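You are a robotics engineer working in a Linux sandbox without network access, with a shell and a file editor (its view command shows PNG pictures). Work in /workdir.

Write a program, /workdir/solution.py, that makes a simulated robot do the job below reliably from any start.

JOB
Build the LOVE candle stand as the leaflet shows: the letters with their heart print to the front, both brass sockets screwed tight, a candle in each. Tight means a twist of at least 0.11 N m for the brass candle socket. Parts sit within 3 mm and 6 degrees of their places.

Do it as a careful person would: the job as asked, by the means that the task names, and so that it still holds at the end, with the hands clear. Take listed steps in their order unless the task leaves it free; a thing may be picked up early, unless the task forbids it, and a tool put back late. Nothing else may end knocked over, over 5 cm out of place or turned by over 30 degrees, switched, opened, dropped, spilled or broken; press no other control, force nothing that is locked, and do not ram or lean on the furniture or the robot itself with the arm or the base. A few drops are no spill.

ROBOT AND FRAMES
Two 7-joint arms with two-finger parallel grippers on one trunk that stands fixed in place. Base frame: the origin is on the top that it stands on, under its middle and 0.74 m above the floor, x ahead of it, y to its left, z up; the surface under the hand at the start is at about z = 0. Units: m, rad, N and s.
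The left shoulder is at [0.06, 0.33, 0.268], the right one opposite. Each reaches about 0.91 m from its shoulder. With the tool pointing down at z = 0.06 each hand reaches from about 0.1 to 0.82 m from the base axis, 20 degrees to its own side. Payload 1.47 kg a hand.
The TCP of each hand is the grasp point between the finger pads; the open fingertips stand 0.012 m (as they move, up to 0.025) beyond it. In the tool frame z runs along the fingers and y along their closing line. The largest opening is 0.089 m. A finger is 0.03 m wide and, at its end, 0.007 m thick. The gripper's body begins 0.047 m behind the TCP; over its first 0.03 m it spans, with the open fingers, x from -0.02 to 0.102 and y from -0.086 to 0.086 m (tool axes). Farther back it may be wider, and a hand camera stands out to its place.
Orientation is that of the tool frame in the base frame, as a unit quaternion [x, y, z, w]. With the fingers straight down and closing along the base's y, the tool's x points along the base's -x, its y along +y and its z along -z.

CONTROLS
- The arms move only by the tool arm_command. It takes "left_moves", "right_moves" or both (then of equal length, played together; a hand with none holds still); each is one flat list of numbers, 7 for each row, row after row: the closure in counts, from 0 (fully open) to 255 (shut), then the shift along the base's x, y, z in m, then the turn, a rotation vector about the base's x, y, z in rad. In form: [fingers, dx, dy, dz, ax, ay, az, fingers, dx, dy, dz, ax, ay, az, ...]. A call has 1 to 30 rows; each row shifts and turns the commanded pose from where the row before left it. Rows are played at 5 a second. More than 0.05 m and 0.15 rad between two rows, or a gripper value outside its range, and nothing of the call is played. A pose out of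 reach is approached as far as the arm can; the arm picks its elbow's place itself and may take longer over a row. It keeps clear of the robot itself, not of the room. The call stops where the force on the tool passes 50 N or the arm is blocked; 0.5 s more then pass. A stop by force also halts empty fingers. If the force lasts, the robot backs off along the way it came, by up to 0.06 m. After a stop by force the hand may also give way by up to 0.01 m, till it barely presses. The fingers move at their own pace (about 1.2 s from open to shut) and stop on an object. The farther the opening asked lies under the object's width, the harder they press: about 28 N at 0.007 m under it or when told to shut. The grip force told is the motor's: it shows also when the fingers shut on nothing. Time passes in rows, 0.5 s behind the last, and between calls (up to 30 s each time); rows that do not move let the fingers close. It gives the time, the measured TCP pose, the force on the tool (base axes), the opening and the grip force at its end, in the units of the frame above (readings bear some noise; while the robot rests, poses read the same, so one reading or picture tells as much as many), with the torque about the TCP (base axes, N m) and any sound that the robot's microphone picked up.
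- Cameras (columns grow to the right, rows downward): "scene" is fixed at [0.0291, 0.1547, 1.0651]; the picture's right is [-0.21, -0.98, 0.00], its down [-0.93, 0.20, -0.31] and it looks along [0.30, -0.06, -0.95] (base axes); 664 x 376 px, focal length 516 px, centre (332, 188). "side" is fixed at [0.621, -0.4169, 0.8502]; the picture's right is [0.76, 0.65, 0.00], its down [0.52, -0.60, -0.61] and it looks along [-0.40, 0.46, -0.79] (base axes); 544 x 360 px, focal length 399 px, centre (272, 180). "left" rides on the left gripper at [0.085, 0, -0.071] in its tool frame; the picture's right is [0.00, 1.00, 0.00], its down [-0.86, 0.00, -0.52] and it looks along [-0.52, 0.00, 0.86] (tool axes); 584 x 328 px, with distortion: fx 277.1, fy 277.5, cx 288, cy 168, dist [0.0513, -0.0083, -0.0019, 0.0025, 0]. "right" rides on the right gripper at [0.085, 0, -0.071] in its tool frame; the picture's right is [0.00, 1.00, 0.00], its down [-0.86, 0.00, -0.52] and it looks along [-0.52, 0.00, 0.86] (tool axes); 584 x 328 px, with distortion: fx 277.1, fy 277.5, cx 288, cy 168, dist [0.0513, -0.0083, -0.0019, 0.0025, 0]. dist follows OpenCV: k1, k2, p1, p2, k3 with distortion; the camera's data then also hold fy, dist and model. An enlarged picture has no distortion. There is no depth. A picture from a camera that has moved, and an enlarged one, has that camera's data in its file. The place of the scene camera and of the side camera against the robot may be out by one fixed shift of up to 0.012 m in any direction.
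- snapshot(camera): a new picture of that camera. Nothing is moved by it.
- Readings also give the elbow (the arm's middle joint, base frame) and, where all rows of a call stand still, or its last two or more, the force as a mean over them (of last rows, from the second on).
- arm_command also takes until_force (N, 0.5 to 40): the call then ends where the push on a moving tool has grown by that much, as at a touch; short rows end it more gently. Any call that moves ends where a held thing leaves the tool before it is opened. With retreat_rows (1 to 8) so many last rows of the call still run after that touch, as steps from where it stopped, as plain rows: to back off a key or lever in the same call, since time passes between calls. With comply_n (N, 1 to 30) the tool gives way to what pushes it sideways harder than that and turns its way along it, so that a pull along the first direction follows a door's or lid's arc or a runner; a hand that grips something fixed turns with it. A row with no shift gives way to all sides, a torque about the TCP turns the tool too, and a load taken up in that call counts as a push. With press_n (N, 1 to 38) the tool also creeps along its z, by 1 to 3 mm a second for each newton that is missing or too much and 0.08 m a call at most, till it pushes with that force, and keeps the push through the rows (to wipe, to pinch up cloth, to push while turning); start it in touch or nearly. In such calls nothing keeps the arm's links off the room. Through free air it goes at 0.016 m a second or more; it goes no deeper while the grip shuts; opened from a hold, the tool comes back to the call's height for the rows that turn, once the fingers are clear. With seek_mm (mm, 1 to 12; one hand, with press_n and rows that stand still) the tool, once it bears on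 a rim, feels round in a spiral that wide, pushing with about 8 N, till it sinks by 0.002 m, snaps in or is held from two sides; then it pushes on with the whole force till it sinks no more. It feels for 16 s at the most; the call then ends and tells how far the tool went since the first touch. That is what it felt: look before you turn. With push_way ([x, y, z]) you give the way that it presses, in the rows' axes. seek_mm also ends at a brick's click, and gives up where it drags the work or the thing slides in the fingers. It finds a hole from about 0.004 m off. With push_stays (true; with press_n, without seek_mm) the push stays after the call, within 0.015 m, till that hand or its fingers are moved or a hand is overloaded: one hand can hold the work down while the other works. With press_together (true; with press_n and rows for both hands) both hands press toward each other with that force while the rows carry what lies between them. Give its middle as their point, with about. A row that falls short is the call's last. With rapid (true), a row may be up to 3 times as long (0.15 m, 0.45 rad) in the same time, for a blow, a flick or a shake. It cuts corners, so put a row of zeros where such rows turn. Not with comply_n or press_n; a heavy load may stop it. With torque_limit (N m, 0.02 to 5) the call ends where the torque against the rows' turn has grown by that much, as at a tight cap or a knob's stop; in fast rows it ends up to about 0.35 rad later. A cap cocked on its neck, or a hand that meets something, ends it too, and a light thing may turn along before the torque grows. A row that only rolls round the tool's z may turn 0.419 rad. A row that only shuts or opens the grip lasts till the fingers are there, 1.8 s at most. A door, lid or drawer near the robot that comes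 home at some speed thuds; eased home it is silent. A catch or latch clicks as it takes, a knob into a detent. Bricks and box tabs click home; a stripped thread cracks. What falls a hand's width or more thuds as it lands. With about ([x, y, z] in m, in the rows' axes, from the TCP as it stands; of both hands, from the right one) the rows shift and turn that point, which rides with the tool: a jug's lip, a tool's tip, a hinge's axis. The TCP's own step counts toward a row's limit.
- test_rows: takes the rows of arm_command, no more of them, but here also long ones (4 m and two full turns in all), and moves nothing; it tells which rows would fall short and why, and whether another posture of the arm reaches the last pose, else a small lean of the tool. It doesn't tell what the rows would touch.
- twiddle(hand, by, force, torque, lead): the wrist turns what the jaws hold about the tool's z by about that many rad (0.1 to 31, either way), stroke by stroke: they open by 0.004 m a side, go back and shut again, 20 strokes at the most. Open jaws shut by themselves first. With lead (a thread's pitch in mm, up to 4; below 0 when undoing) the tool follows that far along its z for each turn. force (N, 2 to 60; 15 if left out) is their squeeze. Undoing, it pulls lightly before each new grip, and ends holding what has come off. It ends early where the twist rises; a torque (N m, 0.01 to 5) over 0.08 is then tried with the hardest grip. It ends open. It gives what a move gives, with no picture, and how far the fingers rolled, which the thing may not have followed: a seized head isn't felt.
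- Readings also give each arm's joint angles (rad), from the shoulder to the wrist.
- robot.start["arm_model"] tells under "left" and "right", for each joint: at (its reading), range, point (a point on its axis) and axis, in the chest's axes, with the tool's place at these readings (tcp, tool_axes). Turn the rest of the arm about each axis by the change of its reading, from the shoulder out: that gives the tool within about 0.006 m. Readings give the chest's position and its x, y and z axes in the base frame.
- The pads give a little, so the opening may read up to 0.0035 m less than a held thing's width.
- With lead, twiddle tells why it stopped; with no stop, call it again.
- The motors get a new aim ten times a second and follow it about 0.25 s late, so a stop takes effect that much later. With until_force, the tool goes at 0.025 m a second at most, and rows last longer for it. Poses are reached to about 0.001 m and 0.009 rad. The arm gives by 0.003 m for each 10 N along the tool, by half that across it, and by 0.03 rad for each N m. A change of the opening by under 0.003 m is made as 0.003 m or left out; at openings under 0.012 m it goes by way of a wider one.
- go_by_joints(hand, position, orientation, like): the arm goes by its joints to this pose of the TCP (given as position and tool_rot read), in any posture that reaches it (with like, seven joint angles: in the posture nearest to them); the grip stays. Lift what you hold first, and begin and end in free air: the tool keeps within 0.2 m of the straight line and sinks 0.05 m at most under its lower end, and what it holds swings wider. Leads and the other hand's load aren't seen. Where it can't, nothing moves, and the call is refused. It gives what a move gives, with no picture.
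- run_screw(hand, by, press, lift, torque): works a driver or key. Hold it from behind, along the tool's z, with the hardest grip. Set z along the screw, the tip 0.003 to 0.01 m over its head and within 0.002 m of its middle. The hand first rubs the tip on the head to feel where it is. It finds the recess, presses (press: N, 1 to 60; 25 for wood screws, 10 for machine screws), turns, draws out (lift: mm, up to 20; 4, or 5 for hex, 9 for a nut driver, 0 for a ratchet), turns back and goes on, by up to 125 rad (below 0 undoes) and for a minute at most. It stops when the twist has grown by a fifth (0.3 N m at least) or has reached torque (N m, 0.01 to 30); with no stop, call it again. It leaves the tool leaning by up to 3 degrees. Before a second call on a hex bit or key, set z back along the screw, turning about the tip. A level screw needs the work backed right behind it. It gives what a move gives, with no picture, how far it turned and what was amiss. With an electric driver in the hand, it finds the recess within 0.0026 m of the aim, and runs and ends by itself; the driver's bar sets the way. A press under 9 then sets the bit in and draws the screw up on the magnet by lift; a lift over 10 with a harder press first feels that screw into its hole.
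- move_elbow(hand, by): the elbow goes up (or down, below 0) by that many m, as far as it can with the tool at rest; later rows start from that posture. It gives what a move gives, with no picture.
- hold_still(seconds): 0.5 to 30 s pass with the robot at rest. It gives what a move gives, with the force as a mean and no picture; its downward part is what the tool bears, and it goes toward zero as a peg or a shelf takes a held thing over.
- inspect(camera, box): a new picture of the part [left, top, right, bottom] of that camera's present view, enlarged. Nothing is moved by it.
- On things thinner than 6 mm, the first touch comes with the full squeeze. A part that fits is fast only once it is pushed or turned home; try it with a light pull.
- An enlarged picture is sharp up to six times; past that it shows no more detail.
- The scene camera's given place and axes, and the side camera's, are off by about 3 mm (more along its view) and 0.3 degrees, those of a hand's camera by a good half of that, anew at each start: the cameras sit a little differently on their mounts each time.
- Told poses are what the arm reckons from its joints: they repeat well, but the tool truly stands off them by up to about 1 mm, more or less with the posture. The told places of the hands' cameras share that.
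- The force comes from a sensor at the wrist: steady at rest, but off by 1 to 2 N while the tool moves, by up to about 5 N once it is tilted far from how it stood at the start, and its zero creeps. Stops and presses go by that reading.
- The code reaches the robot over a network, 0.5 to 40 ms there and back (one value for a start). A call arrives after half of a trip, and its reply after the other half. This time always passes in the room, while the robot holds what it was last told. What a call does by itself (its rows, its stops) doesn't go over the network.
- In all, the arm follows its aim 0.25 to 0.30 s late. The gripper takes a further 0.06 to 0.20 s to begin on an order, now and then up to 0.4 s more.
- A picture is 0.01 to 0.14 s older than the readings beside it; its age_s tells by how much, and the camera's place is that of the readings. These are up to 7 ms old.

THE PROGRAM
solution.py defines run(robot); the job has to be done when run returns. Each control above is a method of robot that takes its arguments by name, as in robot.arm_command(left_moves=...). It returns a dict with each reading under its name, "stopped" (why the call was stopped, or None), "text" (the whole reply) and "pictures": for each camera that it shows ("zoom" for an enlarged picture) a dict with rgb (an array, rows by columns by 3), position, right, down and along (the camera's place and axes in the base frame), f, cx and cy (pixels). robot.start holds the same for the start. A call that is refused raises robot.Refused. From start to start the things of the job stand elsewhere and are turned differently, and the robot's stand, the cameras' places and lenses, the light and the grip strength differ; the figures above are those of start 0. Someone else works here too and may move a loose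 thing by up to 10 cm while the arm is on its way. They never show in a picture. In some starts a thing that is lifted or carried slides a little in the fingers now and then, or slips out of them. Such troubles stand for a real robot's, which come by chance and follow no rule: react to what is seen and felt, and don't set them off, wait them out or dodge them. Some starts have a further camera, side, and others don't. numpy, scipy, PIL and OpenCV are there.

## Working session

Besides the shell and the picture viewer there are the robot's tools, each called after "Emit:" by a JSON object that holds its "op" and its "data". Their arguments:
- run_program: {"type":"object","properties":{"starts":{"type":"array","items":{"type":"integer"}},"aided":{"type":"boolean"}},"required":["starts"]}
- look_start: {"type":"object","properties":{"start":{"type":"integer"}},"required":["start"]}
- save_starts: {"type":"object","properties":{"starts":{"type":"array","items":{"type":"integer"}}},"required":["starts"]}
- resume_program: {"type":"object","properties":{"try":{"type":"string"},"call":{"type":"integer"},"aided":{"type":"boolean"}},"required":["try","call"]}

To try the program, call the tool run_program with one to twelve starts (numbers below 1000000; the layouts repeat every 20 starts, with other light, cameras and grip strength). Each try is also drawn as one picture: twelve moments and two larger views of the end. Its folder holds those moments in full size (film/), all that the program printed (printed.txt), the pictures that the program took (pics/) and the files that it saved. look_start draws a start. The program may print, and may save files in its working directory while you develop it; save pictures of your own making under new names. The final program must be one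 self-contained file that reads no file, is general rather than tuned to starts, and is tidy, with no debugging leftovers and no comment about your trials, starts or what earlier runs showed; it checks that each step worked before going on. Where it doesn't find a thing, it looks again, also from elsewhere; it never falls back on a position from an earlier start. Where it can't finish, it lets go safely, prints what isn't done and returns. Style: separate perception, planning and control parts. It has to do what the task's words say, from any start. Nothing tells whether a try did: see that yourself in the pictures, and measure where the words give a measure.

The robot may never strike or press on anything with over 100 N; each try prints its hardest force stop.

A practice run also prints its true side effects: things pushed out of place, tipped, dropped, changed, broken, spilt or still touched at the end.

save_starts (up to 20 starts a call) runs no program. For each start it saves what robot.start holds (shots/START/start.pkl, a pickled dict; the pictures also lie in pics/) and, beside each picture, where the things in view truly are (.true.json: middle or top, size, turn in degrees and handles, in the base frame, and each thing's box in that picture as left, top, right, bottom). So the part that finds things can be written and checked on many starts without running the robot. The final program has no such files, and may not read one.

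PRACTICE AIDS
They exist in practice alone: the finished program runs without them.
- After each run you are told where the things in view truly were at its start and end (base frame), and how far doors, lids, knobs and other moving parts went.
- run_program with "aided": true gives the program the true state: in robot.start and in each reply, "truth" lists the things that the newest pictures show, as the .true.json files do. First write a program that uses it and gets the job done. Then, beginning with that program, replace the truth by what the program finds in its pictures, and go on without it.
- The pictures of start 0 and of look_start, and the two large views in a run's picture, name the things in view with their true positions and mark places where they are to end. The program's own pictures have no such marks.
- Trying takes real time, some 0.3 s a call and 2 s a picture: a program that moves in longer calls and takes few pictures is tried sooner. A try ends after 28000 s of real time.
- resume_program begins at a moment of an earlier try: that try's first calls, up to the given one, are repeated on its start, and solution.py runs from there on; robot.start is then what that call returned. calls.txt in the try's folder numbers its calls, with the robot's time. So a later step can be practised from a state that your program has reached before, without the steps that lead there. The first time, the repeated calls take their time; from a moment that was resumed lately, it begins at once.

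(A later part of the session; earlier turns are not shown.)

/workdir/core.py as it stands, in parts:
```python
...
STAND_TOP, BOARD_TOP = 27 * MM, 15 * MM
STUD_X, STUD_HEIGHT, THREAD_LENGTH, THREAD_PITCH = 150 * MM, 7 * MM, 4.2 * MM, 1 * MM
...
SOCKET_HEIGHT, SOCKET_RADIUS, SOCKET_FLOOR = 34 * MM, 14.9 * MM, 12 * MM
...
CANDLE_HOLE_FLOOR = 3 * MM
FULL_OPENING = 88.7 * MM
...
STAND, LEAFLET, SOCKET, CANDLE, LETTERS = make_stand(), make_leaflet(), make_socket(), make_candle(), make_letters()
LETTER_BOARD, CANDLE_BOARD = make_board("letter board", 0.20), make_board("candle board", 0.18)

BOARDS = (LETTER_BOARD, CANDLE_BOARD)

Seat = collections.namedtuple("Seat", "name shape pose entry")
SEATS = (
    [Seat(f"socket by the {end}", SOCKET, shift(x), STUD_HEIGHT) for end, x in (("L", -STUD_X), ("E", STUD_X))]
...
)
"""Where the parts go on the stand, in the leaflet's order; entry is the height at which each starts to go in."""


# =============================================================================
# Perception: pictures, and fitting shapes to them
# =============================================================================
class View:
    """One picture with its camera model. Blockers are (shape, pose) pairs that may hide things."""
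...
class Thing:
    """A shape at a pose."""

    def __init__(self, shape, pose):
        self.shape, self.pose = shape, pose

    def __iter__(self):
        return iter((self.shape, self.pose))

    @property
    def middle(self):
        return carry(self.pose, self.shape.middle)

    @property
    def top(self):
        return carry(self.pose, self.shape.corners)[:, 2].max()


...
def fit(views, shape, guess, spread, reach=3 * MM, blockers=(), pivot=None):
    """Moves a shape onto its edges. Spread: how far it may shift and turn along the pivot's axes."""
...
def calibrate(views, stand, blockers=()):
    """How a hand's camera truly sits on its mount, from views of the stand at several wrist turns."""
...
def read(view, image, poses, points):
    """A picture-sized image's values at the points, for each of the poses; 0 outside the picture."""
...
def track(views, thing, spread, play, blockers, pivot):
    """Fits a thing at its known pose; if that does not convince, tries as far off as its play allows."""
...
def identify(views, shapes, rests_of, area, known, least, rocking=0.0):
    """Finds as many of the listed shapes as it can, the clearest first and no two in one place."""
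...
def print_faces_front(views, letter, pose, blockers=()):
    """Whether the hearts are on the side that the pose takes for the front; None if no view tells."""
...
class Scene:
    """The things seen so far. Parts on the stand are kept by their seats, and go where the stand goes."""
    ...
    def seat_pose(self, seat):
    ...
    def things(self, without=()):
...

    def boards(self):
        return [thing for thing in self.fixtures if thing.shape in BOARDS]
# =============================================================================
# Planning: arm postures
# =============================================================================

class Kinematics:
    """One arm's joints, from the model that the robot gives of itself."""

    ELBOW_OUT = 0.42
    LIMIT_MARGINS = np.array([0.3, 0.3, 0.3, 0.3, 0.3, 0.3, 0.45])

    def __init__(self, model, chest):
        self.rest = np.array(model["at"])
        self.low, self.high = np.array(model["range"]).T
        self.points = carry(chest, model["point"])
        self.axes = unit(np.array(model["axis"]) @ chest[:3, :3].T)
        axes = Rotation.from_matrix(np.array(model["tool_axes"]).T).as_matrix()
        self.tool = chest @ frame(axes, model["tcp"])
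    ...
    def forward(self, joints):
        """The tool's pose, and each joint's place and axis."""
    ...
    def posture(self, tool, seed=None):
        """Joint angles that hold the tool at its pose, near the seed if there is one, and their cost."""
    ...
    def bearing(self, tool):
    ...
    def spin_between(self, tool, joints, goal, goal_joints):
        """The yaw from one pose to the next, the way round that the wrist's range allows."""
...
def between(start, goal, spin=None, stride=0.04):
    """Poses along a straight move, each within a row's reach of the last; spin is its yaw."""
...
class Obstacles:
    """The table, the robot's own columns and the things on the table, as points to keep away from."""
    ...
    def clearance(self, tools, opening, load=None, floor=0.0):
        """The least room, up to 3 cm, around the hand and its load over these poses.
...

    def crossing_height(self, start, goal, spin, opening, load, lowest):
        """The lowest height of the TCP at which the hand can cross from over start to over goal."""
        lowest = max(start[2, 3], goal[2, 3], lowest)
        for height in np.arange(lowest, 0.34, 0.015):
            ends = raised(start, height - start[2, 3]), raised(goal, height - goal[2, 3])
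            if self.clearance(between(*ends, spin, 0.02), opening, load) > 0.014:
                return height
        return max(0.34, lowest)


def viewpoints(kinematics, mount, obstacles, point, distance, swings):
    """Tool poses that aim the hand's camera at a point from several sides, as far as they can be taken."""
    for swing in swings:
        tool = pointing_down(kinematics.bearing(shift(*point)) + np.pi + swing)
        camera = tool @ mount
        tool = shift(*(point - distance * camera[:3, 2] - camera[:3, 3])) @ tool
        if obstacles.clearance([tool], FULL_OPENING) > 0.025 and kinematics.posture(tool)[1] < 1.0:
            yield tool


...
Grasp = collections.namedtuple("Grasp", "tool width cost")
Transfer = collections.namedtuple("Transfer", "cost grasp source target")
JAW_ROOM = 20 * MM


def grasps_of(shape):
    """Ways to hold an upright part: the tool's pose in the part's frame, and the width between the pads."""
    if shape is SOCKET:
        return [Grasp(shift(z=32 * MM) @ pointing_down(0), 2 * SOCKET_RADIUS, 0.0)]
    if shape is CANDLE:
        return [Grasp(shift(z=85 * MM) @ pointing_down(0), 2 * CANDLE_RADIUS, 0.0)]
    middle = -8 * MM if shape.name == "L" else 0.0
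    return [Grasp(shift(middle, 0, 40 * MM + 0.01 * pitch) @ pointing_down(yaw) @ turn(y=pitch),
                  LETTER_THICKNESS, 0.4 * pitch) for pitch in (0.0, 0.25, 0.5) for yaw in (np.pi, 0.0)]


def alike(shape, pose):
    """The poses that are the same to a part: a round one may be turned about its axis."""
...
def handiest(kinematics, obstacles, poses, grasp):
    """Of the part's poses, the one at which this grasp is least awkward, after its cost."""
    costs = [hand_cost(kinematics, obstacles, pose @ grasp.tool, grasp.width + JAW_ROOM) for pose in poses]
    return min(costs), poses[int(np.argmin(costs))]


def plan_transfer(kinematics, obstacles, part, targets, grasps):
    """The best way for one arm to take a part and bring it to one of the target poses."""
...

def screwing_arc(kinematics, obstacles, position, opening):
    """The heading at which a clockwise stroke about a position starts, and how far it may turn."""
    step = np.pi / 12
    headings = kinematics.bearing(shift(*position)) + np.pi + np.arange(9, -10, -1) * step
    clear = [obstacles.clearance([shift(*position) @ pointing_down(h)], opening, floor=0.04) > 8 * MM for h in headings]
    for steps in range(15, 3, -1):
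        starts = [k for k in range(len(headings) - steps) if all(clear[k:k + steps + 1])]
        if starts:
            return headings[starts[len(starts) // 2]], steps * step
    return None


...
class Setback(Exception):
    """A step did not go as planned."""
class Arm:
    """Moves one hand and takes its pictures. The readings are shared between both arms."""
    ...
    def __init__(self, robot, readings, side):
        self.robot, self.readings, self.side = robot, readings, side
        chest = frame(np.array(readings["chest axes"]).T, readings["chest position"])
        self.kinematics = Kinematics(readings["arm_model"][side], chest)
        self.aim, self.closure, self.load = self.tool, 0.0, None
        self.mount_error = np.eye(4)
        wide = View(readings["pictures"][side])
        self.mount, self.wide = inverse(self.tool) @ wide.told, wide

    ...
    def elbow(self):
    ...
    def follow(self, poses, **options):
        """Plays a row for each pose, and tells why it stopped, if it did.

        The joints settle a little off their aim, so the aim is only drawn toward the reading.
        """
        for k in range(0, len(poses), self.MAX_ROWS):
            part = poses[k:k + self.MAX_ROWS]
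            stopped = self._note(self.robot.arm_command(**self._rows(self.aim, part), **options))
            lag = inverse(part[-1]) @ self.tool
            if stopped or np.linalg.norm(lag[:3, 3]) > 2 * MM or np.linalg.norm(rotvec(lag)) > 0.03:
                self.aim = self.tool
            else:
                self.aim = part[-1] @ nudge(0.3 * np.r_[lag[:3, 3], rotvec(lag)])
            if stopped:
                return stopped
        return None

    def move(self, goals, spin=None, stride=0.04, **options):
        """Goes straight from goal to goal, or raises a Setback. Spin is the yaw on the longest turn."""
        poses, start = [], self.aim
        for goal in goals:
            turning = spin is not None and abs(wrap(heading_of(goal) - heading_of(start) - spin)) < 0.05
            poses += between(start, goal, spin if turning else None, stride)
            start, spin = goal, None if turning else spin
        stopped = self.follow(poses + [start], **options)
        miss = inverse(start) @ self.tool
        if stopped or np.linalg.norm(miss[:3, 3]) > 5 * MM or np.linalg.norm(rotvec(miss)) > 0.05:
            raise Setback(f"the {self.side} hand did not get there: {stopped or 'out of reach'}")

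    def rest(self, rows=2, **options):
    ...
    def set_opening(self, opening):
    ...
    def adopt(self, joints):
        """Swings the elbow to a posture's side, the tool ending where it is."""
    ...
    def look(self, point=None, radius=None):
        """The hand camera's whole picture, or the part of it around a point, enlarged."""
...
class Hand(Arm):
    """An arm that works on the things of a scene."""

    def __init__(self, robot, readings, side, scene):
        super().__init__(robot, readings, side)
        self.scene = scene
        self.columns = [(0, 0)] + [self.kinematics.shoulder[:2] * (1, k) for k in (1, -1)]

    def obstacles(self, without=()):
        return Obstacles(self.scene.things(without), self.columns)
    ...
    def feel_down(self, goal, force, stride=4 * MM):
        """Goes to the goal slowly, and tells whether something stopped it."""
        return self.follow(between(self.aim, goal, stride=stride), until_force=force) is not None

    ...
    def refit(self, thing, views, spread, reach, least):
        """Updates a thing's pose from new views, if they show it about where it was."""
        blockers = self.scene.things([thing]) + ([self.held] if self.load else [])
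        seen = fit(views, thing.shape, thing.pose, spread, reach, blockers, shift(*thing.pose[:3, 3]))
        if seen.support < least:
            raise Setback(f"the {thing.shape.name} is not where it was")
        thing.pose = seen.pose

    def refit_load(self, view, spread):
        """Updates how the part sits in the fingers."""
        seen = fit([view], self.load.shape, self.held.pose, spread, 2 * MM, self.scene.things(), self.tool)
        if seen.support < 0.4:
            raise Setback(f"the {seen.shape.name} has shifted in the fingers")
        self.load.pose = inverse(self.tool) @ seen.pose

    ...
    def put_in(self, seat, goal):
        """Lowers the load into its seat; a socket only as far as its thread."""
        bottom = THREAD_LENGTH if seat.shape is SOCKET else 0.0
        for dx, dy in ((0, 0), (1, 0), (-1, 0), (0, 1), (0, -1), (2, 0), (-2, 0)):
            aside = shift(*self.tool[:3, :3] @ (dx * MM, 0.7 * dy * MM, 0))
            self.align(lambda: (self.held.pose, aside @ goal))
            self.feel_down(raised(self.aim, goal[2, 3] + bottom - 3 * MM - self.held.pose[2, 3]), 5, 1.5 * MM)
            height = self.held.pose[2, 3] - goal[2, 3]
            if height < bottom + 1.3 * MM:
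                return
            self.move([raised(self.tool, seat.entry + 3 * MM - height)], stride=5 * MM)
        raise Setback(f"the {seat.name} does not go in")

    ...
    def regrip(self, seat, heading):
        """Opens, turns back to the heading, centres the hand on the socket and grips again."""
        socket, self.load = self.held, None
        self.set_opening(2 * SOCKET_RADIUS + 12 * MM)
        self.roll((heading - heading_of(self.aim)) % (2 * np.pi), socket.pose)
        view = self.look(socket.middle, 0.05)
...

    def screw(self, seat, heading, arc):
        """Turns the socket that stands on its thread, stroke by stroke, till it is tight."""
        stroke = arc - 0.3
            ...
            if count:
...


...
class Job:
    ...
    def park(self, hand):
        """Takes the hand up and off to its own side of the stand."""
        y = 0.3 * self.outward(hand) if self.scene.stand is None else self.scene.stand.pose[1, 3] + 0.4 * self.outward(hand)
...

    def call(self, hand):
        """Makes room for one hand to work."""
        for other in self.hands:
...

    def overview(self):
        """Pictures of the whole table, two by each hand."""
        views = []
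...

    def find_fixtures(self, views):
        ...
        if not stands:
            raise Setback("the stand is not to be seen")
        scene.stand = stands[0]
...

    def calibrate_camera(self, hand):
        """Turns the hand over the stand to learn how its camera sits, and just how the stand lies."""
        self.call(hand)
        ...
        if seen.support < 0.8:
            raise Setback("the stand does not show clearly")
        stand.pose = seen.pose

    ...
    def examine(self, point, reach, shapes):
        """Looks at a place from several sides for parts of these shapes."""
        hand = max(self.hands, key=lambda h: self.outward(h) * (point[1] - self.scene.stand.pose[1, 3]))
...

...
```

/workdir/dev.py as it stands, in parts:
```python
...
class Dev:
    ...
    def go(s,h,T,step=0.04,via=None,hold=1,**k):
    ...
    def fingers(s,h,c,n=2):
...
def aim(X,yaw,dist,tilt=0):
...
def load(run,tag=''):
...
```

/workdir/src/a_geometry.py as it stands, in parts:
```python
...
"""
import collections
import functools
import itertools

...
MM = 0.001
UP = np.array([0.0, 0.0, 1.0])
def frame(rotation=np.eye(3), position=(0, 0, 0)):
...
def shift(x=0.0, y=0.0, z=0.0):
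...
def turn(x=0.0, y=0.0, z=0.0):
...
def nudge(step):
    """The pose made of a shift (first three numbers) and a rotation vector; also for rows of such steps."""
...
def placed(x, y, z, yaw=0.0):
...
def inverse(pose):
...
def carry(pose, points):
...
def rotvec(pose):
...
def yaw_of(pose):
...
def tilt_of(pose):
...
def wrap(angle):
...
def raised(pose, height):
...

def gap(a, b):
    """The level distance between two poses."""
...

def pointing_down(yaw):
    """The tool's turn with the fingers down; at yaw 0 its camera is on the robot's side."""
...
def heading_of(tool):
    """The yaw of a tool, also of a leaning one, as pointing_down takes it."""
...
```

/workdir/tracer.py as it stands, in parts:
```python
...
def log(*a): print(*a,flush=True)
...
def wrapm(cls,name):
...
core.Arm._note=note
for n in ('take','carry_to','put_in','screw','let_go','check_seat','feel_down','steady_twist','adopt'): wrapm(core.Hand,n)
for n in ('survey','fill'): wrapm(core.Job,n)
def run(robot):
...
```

```bash
cd /workdir && python - <<'EOF'
def sub(f,a,b):
    s=open(f).read(); assert s.count(a)==1,(f,a,s.count(a)); open(f,'w').write(s.replace(a,b))
f='src/e_planning.py'
sub(f,'''    @property
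    def wrist_sense(self):''','''    def elbow_swing(self, joints, poses):
        """How far to the side the elbow gets if the joints follow these poses with the least motion."""
        widest = 0.0
        for pose in np.repeat(poses, 3, axis=0):
            tool, points, axes = self.forward(joints)
            slopes = np.vstack([np.cross(axes, tool[:3, 3] - points).T, axes.T])
            miss = np.r_[pose[:3, 3] - tool[:3, 3], rotvec(pose @ inverse(tool))]
            joints = np.clip(joints + np.linalg.lstsq(slopes, miss, rcond=0.003)[0], self.low, self.high)
            widest = max(widest, abs(points[3, 1]))
        return widest

    @property
    def wrist_sense(self):''')
s=open(f).read(); a=s.index('    def crossing_height('); b=s.index('def viewpoints(')
s=s[:a]+'''    def passage(self, poses, opening, load, lowest):
        """The poses, brought to the lowest height of the TCP at which the hand clears everything."""
        for height in np.arange(lowest, max(lowest, 0.34) + 0.01, 0.015):
            level = [at_height(pose, height) for pose in poses]
            if self.clearance(level, opening, load) > 0.016:
                break
        return level


def crossing(kinematics, obstacles, joints, start, goal, spin, opening, load, lowest):
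    """A level way from over start to over goal; it bends away from the robot if the elbow would swing out."""
    ways = []
    for leaving, arriving in ((0.0, 0.0), (0.3, 0.0), (0.0, 0.3), (0.38, 0.0), (0.38, 0.38)):
        out, back = (shift(x=max(0.0, x - pose[0, 3])) @ pose for x, pose in ((leaving, start), (arriving, goal)))
        poses = between(start, out, stride=0.03) + between(out, back, spin, 0.03) + between(back, goal, stride=0.03)
        poses = obstacles.passage([start] + poses, opening, load, max(start[2, 3], goal[2, 3], lowest))
        ways.append((kinematics.elbow_swing(joints, between(start, poses[0]) + poses), poses))
        if ways[-1][0] < kinematics.ELBOW_OUT + 0.01:
            break
    return min(ways, key=lambda way: round(way[0], 2))[1]


'''+s[b:]
open(f,'w').write(s)
sub('src/a_geometry.py','''def gap(a, b):''','''def at_height(pose, height):
    return raised(pose, height - pose[2, 3])


def gap(a, b):''')
f='src/g_control.py'
sub(f,'''    def move(self, goals, spin=None, stride=0.04, **options):
        """Goes straight from goal to goal, or raises a Setback. Spin is the yaw on the longest turn."""
        poses, start = [], self.aim
        for goal in goals:
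            turning = spin is not None and abs(wrap(heading_of(goal) - heading_of(start) - spin)) < 0.05
            poses += between(start, goal, spin if turning else None, stride)
            start, spin = goal, None if turning else spin
        stopped = self.follow(poses + [start], **options)
        miss = inverse(start) @ self.tool
''','''    def move(self, *goals, stride=0.04):
        """Goes straight from goal to goal, or raises a Setback."""
        legs = zip((self.aim,) + goals, goals)
        stopped = self.follow([pose for leg in legs for pose in between(*leg, stride=stride)] + [goals[-1]])
        miss = inverse(goals[-1]) @ self.tool
''')
sub(f,'''        self.mount_error = np.eye(4)
''','''        self.mount_error, self.calibrated = np.eye(4), False
''')
sub('src/d_finder.py','''    def boards(self):
        return [thing for thing in self.fixtures if thing.shape in BOARDS]
''','''    def boards(self):
        return [thing for thing in self.fixtures if thing.shape in BOARDS]

    def missing(self):
        """The shapes of the parts that are neither in their seats nor known to lie about."""
        shapes = [seat.shape for seat in SEATS if seat not in self.filled]
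        for part in self.loose:
            shapes.remove(part.shape)
        return shapes

    def is_in(self, seat, part):
        """Whether the part has entered this seat."""
        offset = inverse(self.seat_pose(seat)) @ part.pose
        return (part.shape is seat.shape and gap(offset, np.eye(4)) < 3 * MM
                and offset[2, 3] < seat.entry - 1.5 * MM and tilt_of(offset) < 0.09)


''')
sub('src/b_shapes.py','''Seat = collections.namedtuple("Seat", "name shape pose entry")
SEATS = (''','''
@dataclasses.dataclass(eq=False)
class Seat:
    """Where a part goes, in the stand's frame. Entry is the height at which it starts to go in."""

    name: str
    shape: Shape
    pose: np.ndarray
    entry: float


SEATS = (''')
sub('src/b_shapes.py','''"""Where the parts go on the stand, in the leaflet's order; entry is the height at which each starts to go in."""
''','''"""The seats in the leaflet's order."""
''')
sub('src/b_shapes.py','''0.18)


BOARDS =''','''0.18)
BOARDS =''')
sub('src/a_geometry.py','import collections\n','import collections\nimport dataclasses\n')
EOF
cat > src/h_skills.py <<'EOF'
# =============================================================================
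# Control: travelling, taking, putting in and screwing
# =============================================================================

TIGHT = 0.16
ON_TABLE = np.array([3 * MM, 3 * MM, 0, 0, 0, 0.03])
IN_FINGERS = np.array([0.5 * MM, 0.7 * MM, 0.7 * MM, 0.012, 0.008, 0.012])
SLID_IN_FINGERS = np.array([4 * MM, 0.5 * MM, 6 * MM, 0.02, 0.15, 0.02])
IN_SEAT = np.array([0.7 * MM, 0.7 * MM, 0.7 * MM, 0.02, 0.02, 0.02])


class Hand(Arm):
    """An arm that works on the things of a scene."""

    def __init__(self, robot, readings, side, scene):
        super().__init__(robot, readings, side)
        self.scene = scene
        self.columns = [(0, 0)] + [self.kinematics.shoulder[:2] * (1, k) for k in (1, -1)]

    def obstacles(self, without=()):
        return Obstacles(self.scene.things(without), self.columns)

    def cross(self, goal):
        """Up, and across to over the goal. An empty hand crosses high, a loaded one as low as it can."""
        kinematics = self.kinematics
        joints = kinematics.posture(goal)[0]
        spin = kinematics.spin_between(self.aim, self.joints, goal, joints)
        lowest = 0.21 if self.load is None and gap(self.aim, goal) > 0.05 else 0.0
        self.move(*crossing(kinematics, self.obstacles(), self.joints, self.aim, goal, spin, self.opening,
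                            self.load, lowest))
        joints = kinematics.posture(self.aim, joints)[0]
        if lowest and np.linalg.norm(kinematics.forward(joints)[1][3] - self.elbow) > 0.06:
            self.adopt(joints)

    def travel(self, goal):
        self.cross(goal)
        if self.aim[2, 3] > goal[2, 3] + 2 * MM:
            self.move(goal, stride=0.025)

    def feel_down(self, goal, force=5, stride=4 * MM):
        """Goes to the goal slowly, and tells whether something stopped it."""
        return self.follow(between(self.aim, goal, stride=stride), until_force=force) is not None

    def align(self, offset, goal):
        """Corrects the hand's level place and its turn till a frame that rides with the tool is over the goal."""
        for _ in range(4):
            pose = self.tool @ offset
            if gap(pose, goal) < 0.35 * MM and np.linalg.norm(rotvec(goal @ inverse(pose))) < 0.012:
                return
            self.aim = midway(self.tool, self.aim, 0.5)
            self.move(at_height(goal, pose[2, 3]) @ inverse(offset))

    def refit(self, thing, views, spread, least=0.5):
        """Updates a thing's pose from new views, if they show it about where it was."""
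        blockers = self.scene.things([thing]) + ([self.held] if self.load else [])
        seen = track(views, thing, spread, 3 * spread, blockers, shift(*thing.pose[:3, 3]))
        if seen.support < least:
            raise Setback(f"the {thing.shape.name} is not where it was")
        thing.pose = seen.pose

    def refit_load(self, view=None):
        """Updates how the part sits in the fingers."""
        held = self.held
        seen = track([view or self.look(held.middle, 1.2 * held.shape.radius)], held, IN_FINGERS, SLID_IN_FINGERS,
                     self.scene.things(), self.tool)
        if seen.support < 0.5:
            raise Setback(f"the {held.shape.name} has shifted in the fingers")
        self.load.pose = inverse(self.tool) @ seen.pose

    def grip(self, part, width):
        self.set_opening(0.0)
        if abs(self.opening - width) > 4 * MM:
            self.set_opening(width + JAW_ROOM)
            raise Setback(f"the fingers missed the {part.shape.name}")
        self.load = Thing(part.shape, inverse(self.tool) @ part.pose)

    def take(self, part, grasp):
        """Comes down around a part, looking at it again on the way, and grips it."""
        def tool_over(room):
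            return at_height(part.pose @ grasp.tool, part.top + room)

        spread = ON_TABLE * (1, 1, 0, 0, 0, not part.shape.walls)
        self.set_opening(grasp.width + JAW_ROOM)
        self.cross(tool_over(0.04))
        self.refit(part, [self.look(part.middle, part.shape.radius + 0.04)], spread)
        self.move(at_height(tool_over(0), self.aim[2, 3]), tool_over(0.04), stride=0.025)
        above = self.look(part.middle, 1.3 * part.shape.radius)
        self.refit(part, [above], spread)
        self.move(tool_over(0.04))
        if self.feel_down(part.pose @ grasp.tool):
            raise Setback(f"the fingers met something beside the {part.shape.name}")
        self.refit(part, [above, self.look(part.middle, part.shape.radius)], spread / 4)
        self.align(np.eye(4), part.pose @ grasp.tool)
        self.grip(part, grasp.width)
        self.scene.loose.remove(part)
        self.refit_load()

    def lift(self):
        self.move(raised(self.aim, 0.025), stride=6 * MM)

    def carry_to(self, seat, turned):
        """Brings the load to just over its seat; a round part is turned as given."""
        def tool_at(height):
            return raised(self.scene.seat_pose(seat) @ turned, height) @ inverse(self.load.pose)

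        obstacles = self.obstacles()
        height = next((h for h in np.arange(seat.entry + 0.035, 0.15, 0.01)
                       if obstacles.clearance([tool_at(h)], self.opening, self.load) > 0.02), 0.15)
        self.cross(tool_at(height))
        self.refit_load()
        self.refit(self.scene.stand, [self.look()], ON_TABLE, 0.7)
        self.move(at_height(tool_at(height), self.aim[2, 3]), tool_at(height), stride=0.02)
        if self.feel_down(tool_at(seat.entry + 6 * MM)):
            raise Setback(f"the {seat.name} met something above its seat")

    def put_in(self, seat, turned):
        """Lines the load up with its seat and lowers it; a socket only as far as its thread."""
        bottom = THREAD_LENGTH if seat.shape is SOCKET else 0.0
        for dx, dy in ((0, 0), (0, 0), (1, 0), (-1, 0), (0, 1), (0, -1), (2, 0), (-2, 0)):
            view = self.look(self.scene.seat_pose(seat)[:3, 3], 0.055)
            self.refit_load(None if seat.shape is CANDLE else view)
            self.refit(self.scene.stand, [view], ON_TABLE / 5)
            goal = shift(*self.tool[:3, :3] @ (dx * MM, 0.7 * dy * MM, 0) * (1, 1, 0)) @ self.scene.seat_pose(seat)
            self.align(self.load.pose, goal @ turned)
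            self.feel_down(raised(self.aim, goal[2, 3] + bottom - 3 * MM - self.held.pose[2, 3]), stride=1.5 * MM)
            height = self.held.pose[2, 3] - goal[2, 3]
            if height < bottom + 1.5 * MM:
                return
            self.move(raised(self.tool, seat.entry + 4 * MM - height), stride=5 * MM)
        raise Setback(f"the {seat.name} does not go in")

    def release(self, room=0.8 * JAW_ROOM):
        part, self.load = self.held, None
        self.set_opening(self.opening + room)
        return part

    def let_go(self):
        """Opens the fingers and draws them off the part."""
        part = self.release()
        self.move(raised(self.aim, max(0.02, part.top + 0.04 - self.aim[2, 3])), stride=0.01)
        return part

    def check_seat(self, seat):
        """Looks down at a seat whose part has just been let go."""
        part = Thing(seat.shape, self.scene.seat_pose(seat))
        self.refit(part, [self.look(part.middle, part.shape.radius)], IN_SEAT)
        if not self.scene.is_in(seat, part):
            raise Setback(f"the {seat.name} does not sit in its seat")

    def roll(self, angle, axis, way=(0, 0, 0), **options):
        """Turns the hand about an upright axis through a pose, and shifts it meanwhile."""
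        count = int(abs(angle) / 0.27) + 1
        about = shift(*axis[:3, 3])
        return self.follow([shift(*t * np.array(way)) @ about @ turn(z=t * angle) @ inverse(about) @ self.aim
                            for t in np.arange(1, count + 1) / count], **options)

    def steady_twist(self):
        readings = []
        for _ in range(3):
            self.rest(1)
            readings.append(self.twist)
        return np.mean(readings)

    def follow_stand(self, seat, socket):
        """Finds the stand again by the socket on it: it creeps while that is turned."""
        stand, view = self.scene.stand, self.look(socket.middle, 0.06)
        socket.pose = shift(*socket.pose[:3, 3])
        self.refit(socket, [view], np.array([1.5 * MM, 1.5 * MM, 0.5 * MM, 0, 0, 0]))
        stand.pose = shift(*(socket.pose - self.scene.seat_pose(seat))[:2, 3]) @ stand.pose
        stand.pose = fit([view], STAND, stand.pose, (0.3 * MM, 0.3 * MM, 0, 0, 0, 0.03), 2 * MM,
                         [socket] + self.scene.things([stand]), shift(*socket.pose[:3, 3])).pose

    def regrip(self, seat, heading):
        """Opens, turns back to the heading, centres the hand on the socket and grips again."""
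        socket = self.release(12 * MM)
        self.roll((heading - heading_of(self.aim) + 0.5) % (2 * np.pi) - 0.5, socket.pose)
        self.follow_stand(seat, socket)
        tool = placed(*socket.pose[:3, 3], heading) @ SOCKET_GRASP.tool
        self.move(tool)
        self.align(np.eye(4), tool)
        self.grip(socket, SOCKET_GRASP.width)

    def tighten(self, idle):
        """Turns on in small steps while reading the twist, and tells whether it is tight."""
        twists = []
        for _ in range(12):
            self.roll(-0.035, self.held.pose)
            twists.append(self.steady_twist() - idle)
            if len(twists) > 1 and np.mean(twists[-2:]) >= TIGHT:
                return True
        return False

    def screw(self, seat, heading, arc):
        """Turns the socket that stands on its thread, stroke by stroke, till it is tight."""
        stroke, home = arc - 0.3, self.held.pose
        for _ in range(int((THREAD_LENGTH / THREAD_PITCH + 3) * 2 * np.pi / stroke)):
            idle = self.steady_twist()
            way = np.r_[np.clip((home - self.held.pose)[:2, 3], -2 * MM, 2 * MM), -THREAD_PITCH * stroke / (2 * np.pi)]
            if self.roll(-stroke, self.held.pose, way, torque_limit=0.1) and self.tighten(idle):
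                break
            self.regrip(seat, heading)
        else:
            raise Setback(f"the {seat.name} does not get tight")
        socket = self.let_go()
        self.follow_stand(seat, socket)
        if socket.pose[2, 3] > STAND_TOP + 2 * MM:
            raise Setback(f"the {seat.name} has stuck on its thread")


EOF
cat > src/j_job.py <<'EOF'
# =============================================================================
# The job
# =============================================================================

TABLE = ((0.10, 0.62), (-0.62, 0.64))
BEHIND = ((0.40, 0.90), (-0.50, 0.50))


def around(point, reach):
    return tuple((c - reach, c + reach) for c in point[:2])


class Job:
    def __init__(self, robot):
        readings = dict(robot.start)
        self.robot, self.scene = robot, Scene()
        self.hands = [Hand(robot, readings, side, self.scene) for side in ("left", "right")]

    @staticmethod
    def outward(hand):
        return np.sign(hand.kinematics.shoulder[1])

    def hand_for(self, point):
        """The hand on that side of the stand."""
        return max(self.hands, key=lambda hand: self.outward(hand) * (point[1] - self.scene.stand.pose[1, 3]))

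    def park(self, hand):
        """Takes the hand up and off to its own side of the stand."""
        stand, outward = self.scene.stand, self.outward(hand)
        y = 0.3 * outward if stand is None else np.clip(stand.pose[1, 3] + 0.4 * outward, -0.5, 0.5)
        goal = shift(0.42, y, 0.30) @ pointing_down(np.pi)
        if np.linalg.norm(goal[:3, 3] - hand.aim[:3, 3]) > 0.03:
            hand.travel(goal)

    def call(self, hand):
        """Makes room for one hand to work."""
        for other in self.hands:
            if other is not hand:
                self.park(other)

    def overview(self):
        """Pictures of the whole table, two by each hand."""
        views = []
        for hand in self.hands:
            hand.set_opening(FULL_OPENING)
            self.park(hand)
            views.append(hand.look())
        for hand in self.hands:
            hand.travel(shift(0.45, 0.1 * self.outward(hand), 0.30) @ pointing_down(np.pi + 0.5 * self.outward(hand)))
            views.append(hand.look())
            self.park(hand)
        return views

    def find_fixtures(self, views):
        scene = self.scene
        stands = identify(views, [STAND], lambda shape: [shift(z=STAND_TOP)], TABLE, [], 0.3)
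        if not stands:
            raise Setback("the stand is not to be seen")
        if scene.stand and abs(wrap(yaw_of(stands[0].pose) - yaw_of(scene.stand.pose))) > np.pi / 2:
            stands[0].pose = stands[0].pose @ turn(z=np.pi)
        scene.stand = stands[0]
        scene.fixtures = identify(views, BOARDS, lambda shape: [shift(z=BOARD_TOP)], TABLE, stands, 0.35)
        above = View(self.robot.snapshot(camera="scene")["pictures"]["scene"])
        scene.fixtures += identify(views + [above], [LEAFLET], lambda shape: [np.eye(4)], BEHIND, [], 0.35)

    def calibrate_camera(self, hand):
        """Turns the hand over the stand to learn how its camera sits, and just how the stand lies."""
        self.call(hand)
        stand, views = self.scene.stand, []
        over = shift(*stand.pose[:2, 3], 0.16)
        for swing in (-1.6, -0.55, 0.55, 1.6):
            hand.travel(over @ pointing_down(hand.kinematics.bearing(over) + np.pi + swing))
            views.append(hand.look())
        error, seen = max((calibrate(views, stand.pose @ turn(z=yaw)) for yaw in (0, np.pi)),
                          key=lambda result: result[1].support)
        if seen.support < 0.8:
            raise Setback("the stand does not show clearly")
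        hand.mount_error, hand.calibrated, stand.pose = error, True, seen.pose

    def review_seats(self):
        """Looks at the stand from two sides, and notes which parts are in their seats."""
        scene, stand = self.scene, self.scene.stand
        hand = max(self.hands, key=lambda h: self.outward(h) * (stand.pose[1, 3] - 0.05))
        self.call(hand)
        hand.set_opening(FULL_OPENING)
        square = wrap(2 * (yaw_of(stand.pose) + np.pi / 2 - hand.kinematics.bearing(stand.pose))) / 2
        swings, views = square + np.array([-0.4, 0.4, 0.0, -0.8, 0.8]), []
        tools = viewpoints(hand.kinematics, hand.mount, hand.obstacles(), stand.middle + 0.04 * UP, 0.3, swings)
        for tool in itertools.islice(tools, 2):
            hand.travel(tool)
            views += [hand.look(carry(stand.pose, (x, 0, 0.04)), 0.1) for x in (-0.09, 0.09)]
        hand.refit(stand, views, ON_TABLE)
        expected = {seat: Thing(seat.shape, scene.seat_pose(seat)) for seat in SEATS}
        filled = []
        for seat, part in expected.items():
            blockers = [stand] + [expected[other] for other in scene.filled if other is not seat]
            seen = track(views, part, IN_SEAT, 3 * IN_SEAT, blockers, part.pose)
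            if seen.support > 0.55 and scene.is_in(seat, seen):
                if seat.shape is SOCKET and seat not in scene.filled:
                    scene.loose.append(seen)
                elif seat.shape.name in "OV" and print_faces_front(views, *seen, blockers) is False:
                    scene.loose.append(Thing(seat.shape, seen.pose @ turn(z=np.pi)))
                else:
                    filled.append(seat)
        scene.filled = filled

    def examine(self, point, reach, shapes):
        """Looks at a place from several sides for parts of these shapes."""
        def rests_of(shape):
            return [shift(z=CANDLE_HOLE_FLOOR if shape is CANDLE else BOARD_TOP)]

        scene, hand, views = self.scene, self.hand_for(point), []
        self.call(hand)
        hand.set_opening(FULL_OPENING)
        for tool in viewpoints(hand.kinematics, hand.mount, hand.obstacles(), point, 0.3, (-0.7, 0.7, 0.0, 1.6, -1.6)):
            hand.travel(tool)
            views.append(hand.look(point, 1.3 * reach))
            if len(views) >= 2:
                wanted = [shape for shape in scene.missing() if shape in shapes]
                for part in identify(views, wanted, rests_of, around(point, reach), scene.things(), 0.6):
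                    if part.shape.name in "OV":
                        front = print_faces_front(views, *part, scene.things())
                        if front is None:
                            continue
                        part.pose = part.pose @ turn(z=0 if front else np.pi)
                    scene.loose.append(part)
                if not any(shape in shapes for shape in scene.missing()):
                    return

    def find_parts(self):
        for board in self.scene.boards():
            shapes = list(LETTERS.values()) if board.shape is LETTER_BOARD else [SOCKET, CANDLE]
            if any(shape in shapes for shape in self.scene.missing()):
                self.examine(board.middle + 0.04 * UP, 0.11, shapes)

    def survey(self):
        self.find_fixtures(self.overview())
        self.scene.loose = []
        if all(hand.calibrated for hand in self.hands):
            self.review_seats()
        for hand in self.hands:
            if not hand.calibrated:
                self.calibrate_camera(hand)
        self.find_parts()

    def plan_for(self, seat, part):
        """The transfer of this part to the seat, the hand for it and, for a socket, the arc to turn it in."""
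        hand, goal = self.hand_for(part.middle), self.scene.seat_pose(seat)
        obstacles, targets, arc = hand.obstacles([part]), alike(seat.shape, goal), None
        if seat.shape is SOCKET:
            arc = screwing_arc(hand.kinematics, obstacles, (goal @ SOCKET_GRASP.tool)[:3, 3])
            targets = [placed(*goal[:3, 3], arc[0])] if arc else []
        return plan_transfer(hand.kinematics, obstacles, part, targets, grasps_of(seat.shape)), hand, part, arc

    def fill(self, seat):
        scene = self.scene
        parts = [part for part in scene.loose if part.shape is seat.shape]
        started = [part for part in parts if scene.is_in(seat, part) and seat.shape is SOCKET]
        if not parts:
            raise Setback(f"the {seat.name} is not to be seen")
        plan, hand, part, arc = min((self.plan_for(seat, part) for part in started or parts), key=lambda p: p[0].cost)
        if plan.grasp is None:
            raise Setback(f"the {seat.name} is out of reach")
        self.call(hand)
        part.pose = at_height(plan.target, part.pose[2, 3]) if started else plan.source
        turned = inverse(scene.seat_pose(seat)) @ plan.target
        hand.take(part, plan.grasp)
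        if not started:
            hand.lift()
            hand.carry_to(seat, turned)
            hand.put_in(seat, turned)
        if arc:
            hand.screw(seat, *arc)
        else:
            hand.let_go()
            hand.check_seat(seat)
        scene.filled.append(seat)

    def free_hands(self):
        for hand in self.hands:
            hand.aim = hand.tool
            if hand.load and hand.opening < 4 * MM:
                hand.load = None
            if hand.load:
                hand.feel_down(raised(hand.aim, -0.15))
                hand.let_go()
            hand.move(at_height(hand.aim, max(hand.aim[2, 3], 0.25)))

    def work(self):
        for _ in range(3):
            try:
                self.free_hands()
                self.survey()
                for seat in SEATS:
                    if seat not in self.scene.filled:
                        self.fill(seat)
                self.review_seats()
                if len(self.scene.filled) == len(SEATS):
                    break
            except Setback as setback:
                print("Setback:", setback)
        for hand in self.hands:
            self.park(hand)
        undone = [seat.name for seat in SEATS if seat not in self.scene.filled]
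        print("Not done: " + ", ".join(undone) if undone else "Done.")


def run(robot):
    Job(robot).work()
EOF
python - <<'EOF'
def sub(f,a,b):
    s=open(f).read(); assert s.count(a)==1,(f,a,s.count(a)); open(f,'w').write(s.replace(a,b))
f='/workdir/src/e_planning.py'
sub(f,'''JAW_ROOM = 20 * MM
''','''JAW_ROOM = 20 * MM
SOCKET_GRASP = Grasp(shift(z=32 * MM) @ pointing_down(0), 2 * SOCKET_RADIUS, 0.0)
''')
sub(f,'''        return [Grasp(shift(z=32 * MM) @ pointing_down(0), 2 * SOCKET_RADIUS, 0.0)]''','''        return [SOCKET_GRASP]''')
sub(f,'''def screwing_arc(kinematics, obstacles, position, opening):''','''def screwing_arc(kinematics, obstacles, position):''')
sub(f,'''    step = np.pi / 12
    headings''','''    step, opening = np.pi / 12, SOCKET_GRASP.width + JAW_ROOM
    headings''')
sub(f,'''    return min(costs), poses[int(np.argmin(costs))]''','''    return min(zip(costs, poses), key=lambda option: option[0], default=(np.inf, None))''')
sub('/workdir/src/a_geometry.py','''def gap(a, b):''','''def midway(a, b, share):
    """The pose at that share of the way from a to b."""
    way = inverse(a) @ b
    return a @ nudge(share * np.r_[way[:3, 3], rotvec(way)])


def gap(a, b):''')
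sub('/workdir/src/g_control.py','''part[-1] @ nudge(0.3 * np.r_[lag[:3, 3], rotvec(lag)])''','''midway(part[-1], self.tool, 0.3)''')
f='/workdir/tracer.py'
sub(f,"""for n in ('take','carry_to','put_in','screw','let_go','check_seat','feel_down','steady_twist','adopt'): wrapm(core.Hand,n)
for n in ('survey','fill'): wrapm(core.Job,n)""","""for n in ('take','lift','carry_to','put_in','screw','let_go','check_seat','feel_down','steady_twist','adopt'): wrapm(core.Hand,n)
for n in ('survey','fill','review_seats','free_hands'): wrapm(core.Job,n)
_follow=core.Arm.follow
def follow(self,poses,**k):
    q=self.joints; r=_follow(self,poses,**k)
    if len(poses)>6 and not r and gap(poses[0],poses[-1])>0.05:
        K=self.kinematics; w=K.elbow_swing(q,poses)
        for pose in np.repeat(poses,3,axis=0):
            tool,points,axes=K.forward(q); J=np.vstack([np.cross(axes,tool[:3,3]-points).T,axes.T]); m=np.r_[pose[:3,3]-tool[:3,3],rotvec(pose@inverse(tool))]
            q=np.clip(q+np.linalg.lstsq(J,m,rcond=0.003)[0],K.low,K.high)
        log(f'    elbow {self.side[0]} swing {w:.2f} pred {points[3].round(2)} real {self.elbow.round(2)} z{self.tool[2,3]:.2f}')
    return r
core.Arm.follow=follow""")
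EOF
sh build.sh && python -c "import tracer" && (python -m pyflakes core.py 2>/dev/null || true)
```

```text
(no output)
```

Emit:
{"op": "run_program", "data": {"starts": [62,68,64]}}

```text
start 62: the program ran to its end; ended at 570 s after 371 calls; force stops 0; side effects: none; picture: runs/014_start62/film.png
truly, at the start (base frame, m): letter stand middle [0.266, -0.029, 0.017], turned -52.0 degrees; block letter l middle [0.353, 0.221, 0.045], turned -83.0 degrees; block letter o middle [0.244, 0.206, 0.045], turned -83.0 degrees; block letter v middle [0.34, 0.32, 0.045], turned -83.0 degrees; block letter e middle [0.231, 0.306, 0.045], turned -83.0 degrees; battery taper candle middle [0.38, -0.313, 0.063], turned -84.0 degrees; battery taper candle middle [0.389, -0.403, 0.063], turned -84.0 degrees; brass candle socket middle [0.285, -0.323, 0.032], turned -84.0 degrees; brass candle socket middle [0.294, -0.413, 0.032], turned -84.0 degrees; leaflet middle [0.574, -0.013, 0.133], turned -90.0 degrees; candle board middle [0.335, -0.363, 0.008], turned -84.0 degrees; letter board middle [0.292, 0.264, 0.008], turned -83.0 degrees
truly, at the end (base frame, m): letter stand middle [0.265, -0.03, 0.017], turned -52.0 degrees; block letter l middle [0.218, 0.043, 0.057], turned -52.0 degrees; block letter o middle [0.254, -0.003, 0.057], turned -52.0 degrees; block letter v middle [0.289, -0.048, 0.057], turned -52.0 degrees; block letter e middle [0.382, 0.123, 0.042], turned 125.0 degrees; battery taper candle middle [0.38, -0.313, 0.063], turned -84.0 degrees; battery taper candle middle [0.389, -0.403, 0.063], turned -84.0 degrees; brass candle socket middle [0.357, -0.148, 0.044], turned 10.0 degrees; brass candle socket middle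 [0.173, 0.088, 0.044], turned 130.0 degrees; candle board middle [0.335, -0.363, 0.008], turned -84.0 degrees; letter board middle [0.292, 0.264, 0.008], turned -83.0 degrees
!! SETBACK in carry_to the left hand did not get there: stopped in row 30 (left hand): the arm was blocked (forearm on something outside); the commanded pose is
!! SETBACK in free_hands the left hand did not get there: stopped in row 4 (left hand): the arm was blocked (forearm on something outside); the commanded pose i
!! SETBACK in free_hands the left hand did not get there: stopped in row 3 (left hand): the arm was blocked (forearm on something outside); the commanded pose i
Not done: letter E, candle by the L, candle by the E
 adopt t570 l tool(419.9 369.4 299.4 h180) w28.0 ey0.32 j4 2.23  
Not done: letter E, candle by the L, candle by the E
max left elbow y 0.4799

start 68: the program ran to its end; ended at 680 s after 458 calls; force stops 0; side effects: none; picture: runs/014_start68/film.png
truly, at the start (base frame, m): letter stand middle [0.264, 0.04, 0.017], turned -72.0 degrees; block letter l middle [0.35, 0.31, 0.045], turned -90.0 degrees; block letter o middle [0.24, 0.31, 0.045], turned -90.0 degrees; block letter v middle [0.35, 0.41, 0.045], turned -90.0 degrees; block letter e middle [0.24, 0.41, 0.045], turned -90.0 degrees; battery taper candle middle [0.362, -0.2, 0.063], turned -90.0 degrees; battery taper candle middle [0.362, -0.29, 0.063], turned -90.0 degrees; brass candle socket middle [0.267, -0.2, 0.032], turned -90.0 degrees; brass candle socket middle [0.276, -0.297, 0.032], turned -36.0 degrees; leaflet middle [0.551, 0.074, 0.133], turned -86.0 degrees; letter board middle [0.295, 0.36, 0.008], turned -90.0 degrees; candle board middle [0.312, -0.245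, 0.008], turned -90.0 degrees
truly, at the end (base frame, m): letter stand middle [0.264, 0.032, 0.017], turned -72.0 degrees; block letter l middle [0.245, 0.118, 0.057], turned -72.0 degrees; block letter o middle [0.263, 0.062, 0.057], turned -72.0 degrees; block letter v middle [0.28, 0.008, 0.057], turned -72.0 degrees; block letter e middle [0.298, -0.048, 0.057], turned -72.0 degrees; battery taper candle middle [0.31, -0.111, 0.099], turned -31.0 degrees; battery taper candle middle [0.218, 0.176, 0.099], turned 9.0 degrees; brass candle socket middle [0.218, 0.175, 0.044], turned 44.0 degrees; brass candle socket middle [0.309, -0.11, 0.044], turned -68.0 degrees; letter board middle [0.295, 0.36, 0.008], turned -90.0 degrees; candle board middle [0.312, -0.245, 0.008], turned -90.0 degrees; leaflet middle [0.551, 0.074, 0.133], turned -86.0 degrees
Done.
    elbow r swing 0.37 pred [-0.01 -0.36  0.56] real [-0.01 -0.36  0.56] z0.30
Done.
max left elbow y 0.4948

start 64: the program ran to its end; ended at 689 s after 442 calls; force stops 0; side effects: none; picture: runs/014_start64/film.png
truly, at the start (base frame, m): letter stand middle [0.265, -0.001, 0.017], turned 106.0 degrees; block letter l middle [0.35, 0.28, 0.045], turned -100.0 degrees; block letter o middle [0.242, 0.298, 0.045], turned -100.0 degrees; block letter v middle [0.367, 0.379, 0.045], turned -100.0 degrees; block letter e middle [0.259, 0.397, 0.045], turned -100.0 degrees; battery taper candle middle [0.383, -0.247, 0.063], turned -81.0 degrees; battery taper candle middle [0.397, -0.336, 0.063], turned -81.0 degrees; brass candle socket middle [0.29, -0.262, 0.032], turned -81.0 degrees; brass candle socket middle [0.303, -0.351, 0.032], turned -81.0 degrees; candle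 board middle [0.341, -0.3, 0.008], turned -81.0 degrees; leaflet middle [0.561, 0.04, 0.133], turned -84.0 degrees; letter board middle [0.305, 0.339, 0.008], turned -100.0 degrees
truly, at the end (base frame, m): letter stand middle [0.263, 0.004, 0.017], turned 106.0 degrees; block letter l middle [0.275, -0.072, 0.064], turned 105.0 degrees; block letter o middle [0.242, 0.298, 0.045], turned -100.0 degrees; block letter v middle [0.367, 0.379, 0.045], turned -100.0 degrees; block letter e middle [0.259, 0.397, 0.045], turned -100.0 degrees; battery taper candle middle [0.383, -0.247, 0.063], turned -81.0 degrees; battery taper candle middle [0.397, -0.336, 0.063], turned -81.0 degrees; brass candle socket middle [0.222, 0.149, 0.044], turned -115.0 degrees; brass candle socket middle [0.305, -0.14, 0.044], turned 129.0 degrees; candle board middle [0.341, -0.3, 0.008], turned -81.0 degrees; letter board middle [0.304, 0.339, 0.008], turned -100.0 degrees; leaflet middle [0.561, 0.04, 0.133], turned -84.0 degrees
!! SETBACK in put_in the letter L does not go in
!! SETBACK in fill the letter L is not to be seen
!! SETBACK in fill the letter L is not to be seen
Not done: letter L, letter O, letter V, letter E, candle by the L, candle by the E
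    elbow l swing 0.41 pred [-0.    0.34  0.56] real [-0.    0.34  0.56] z0.30
Not done: letter L, letter O, letter V, letter E, candle by the L, candle by the E
max left elbow y 0.4391
```

```bash
cd /workdir; grep -h "elbow l" runs/014_start62/log.txt runs/014_start68/log.txt | awk '{print $3,$4,$5,$6,$7,$8,$9,$10,$11,$12,$13,$14,$15}' | tail -48; grep -A14 "== fill.*letter V" runs/014_start62/log.txt | cut -c1-170
```

```text
swing 0.33 pred [-0.01 0.32 0.56] real [-0.01 0.32 0.56] z0.30  
swing 0.32 pred [0.08 0.31 0.56] real [0.08 0.31 0.56] z0.30  
swing 0.32 pred [-0.01 0.32 0.56] real [-0. 0.32 0.56] z0.30  
swing 0.36 pred [0.04 0.33 0.56] real [0.04 0.33 0.56] z0.30  
swing 0.38 pred [-0.01 0.37 0.55] real [-0.01 0.37 0.55] z0.30  
swing 0.42 pred [-0.04 0.42 0.53] real [-0.04 0.42 0.53] z0.30  
swing 0.42 pred [-0.06 0.36 0.54] real [-0.06 0.36 0.54] z0.23  
swing 0.39 pred [-0.01 0.37 0.56] real [-0.01 0.37 0.56] z0.30  
swing 0.42 pred [-0.03 0.42 0.54] real [-0.03 0.43 0.54] z0.30  
swing 0.39 pred [0.02 0.36 0.56] real [0.03 0.36 0.56] z0.11  
swing 0.47 pred [-0.09 0.47 0.48] real [-0.09 0.47 0.48] z0.21  
swing 0.34 pred [-0.03 0.26 0.54] real [-0.03 0.27 0.54] z0.14  
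swing 0.31 pred [-0.08 0.3 0.53] real [-0.08 0.3 0.53] z0.21  
swing 0.38 pred [0.08 0.29 0.56] real [0.08 0.29 0.56] z0.17  
swing 0.37 pred [-0.17 0.26 0.44] real [-0.17 0.26 0.44] z0.21  
swing 0.49 pred [-0. 0.41 0.55] real [-0. 0.41 0.55] z0.30  
swing 0.50 pred [0. 0.39 0.55] real [0. 0.39 0.55] z0.31  
swing 0.39 pred [0.08 0.32 0.56] real [0.08 0.32 0.56] z0.30  
swing 0.39 pred [0. 0.39 0.55] real [0. 0.39 0.55] z0.30  
swing 0.38 pred [0. 0.38 0.56] real [0. 0.38 0.56] z0.30  
swing 0.36 pred [0. 0.36 0.56] real [0. 0.36 0.56] z0.30  
swing 0.38 pred [-0.07 0.38 0.53] real [-0.07 0.38 0.53] z0.30  
swing 0.38 pred [-0.07 0.32 0.54] real [-0.07 0.32 0.54] z0.23  
swing 0.35 pred [0. 0.35 0.56] real [0. 0.35 0.56] z0.30  
swing 0.41 pred [-0.07 0.41 0.53] real [-0.07 0.41 0.52] z0.30  
swing 0.41 pred [-0.03 0.4 0.54] real [-0.03 0.4 0.54] z0.13  
swing 0.43 pred [-0.19 0.24 0.4 ] real [-0.19 0.23 0.4 ] z0.21
swing 0.41 pred [0.09 0.28 0.56] real [0.09 0.28 0.56] z0.18  
swing 0.49 pred [-0.07 0.49 0.48] real [-0.07 0.49 0.48] z0.21  
swing 0.35 pred [0.02 0.31 0.56] real [0.02 0.31 0.56] z0.17  
swing 0.41 pred [-0.16 0.39 0.46] real [-0.17 0.39 0.45] z0.21  
swing 0.29 pred [-0.12 0.21 0.47] real [-0.12 0.2 0.47] z0.18  
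swing 0.22 pred [0.05 0.22 0.54] real [0.05 0.22 0.54] z0.30  
== fill t518 letter V
    elbow l swing 0.37 pred [-0.17  0.26  0.44] real [-0.17  0.26  0.44] z0.21
 adopt t528 l tool(231.1 307.7 210.1 h-82) w32.5 ey0.42 j4 2.78  
   fit#86 E s0.89 (230.2 305.6 15.0 y-82.3 t0.0) d [0.1 0.3 0. ] [ 0.   0.  -0.6]
   fit#87 E s0.92 (230.3 305.7 15.0 y-82.4 t0.0) d [0.1 0.1 0. ] [ 0.  0. -0.]
 feel_down t535 l tool(230.5 305.4 61.1 h-82) w32.5 ey0.36 j4 3.04  False
   fit#88 E s0.92 (230.2 305.7 15.0 y-82.3 t0.0) d [-0.1  0.   0. ] [0.  0.  0.1]
   fit#89 E s0.89 (229.8 305.5 15.0 y-81.9 t0.6) d [-0.  -0.8  0. ] [-0.3 -0.2 -0.6]
 take t540 l tool(229.1 306.3 60.7 h-82) w11.9 ey0.37 j4 3.05 load(229.8 305.5 15.0 y-81.9 t0.6) 
 lift t542 l tool(229.5 306.0 86.4 h-82) w11.9 ey0.38 j4 3.02 load(230.2 305.2 40.7 y-81.9 t0.6) 
    | the left forearm leant on something, up to 45 N
    | hardest press of base, trunk or arm so far: 42 N
    | stops so far: 1
    | stopped in row 30 (left hand): the arm was blocked (forearm on something outside); the commanded pose is now the measured one
!! SETBACK in carry_to the left hand did not get there: stopped in row 30 (left hand): the arm was blocked (forearm on something outside); the commanded pose is now the m
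```

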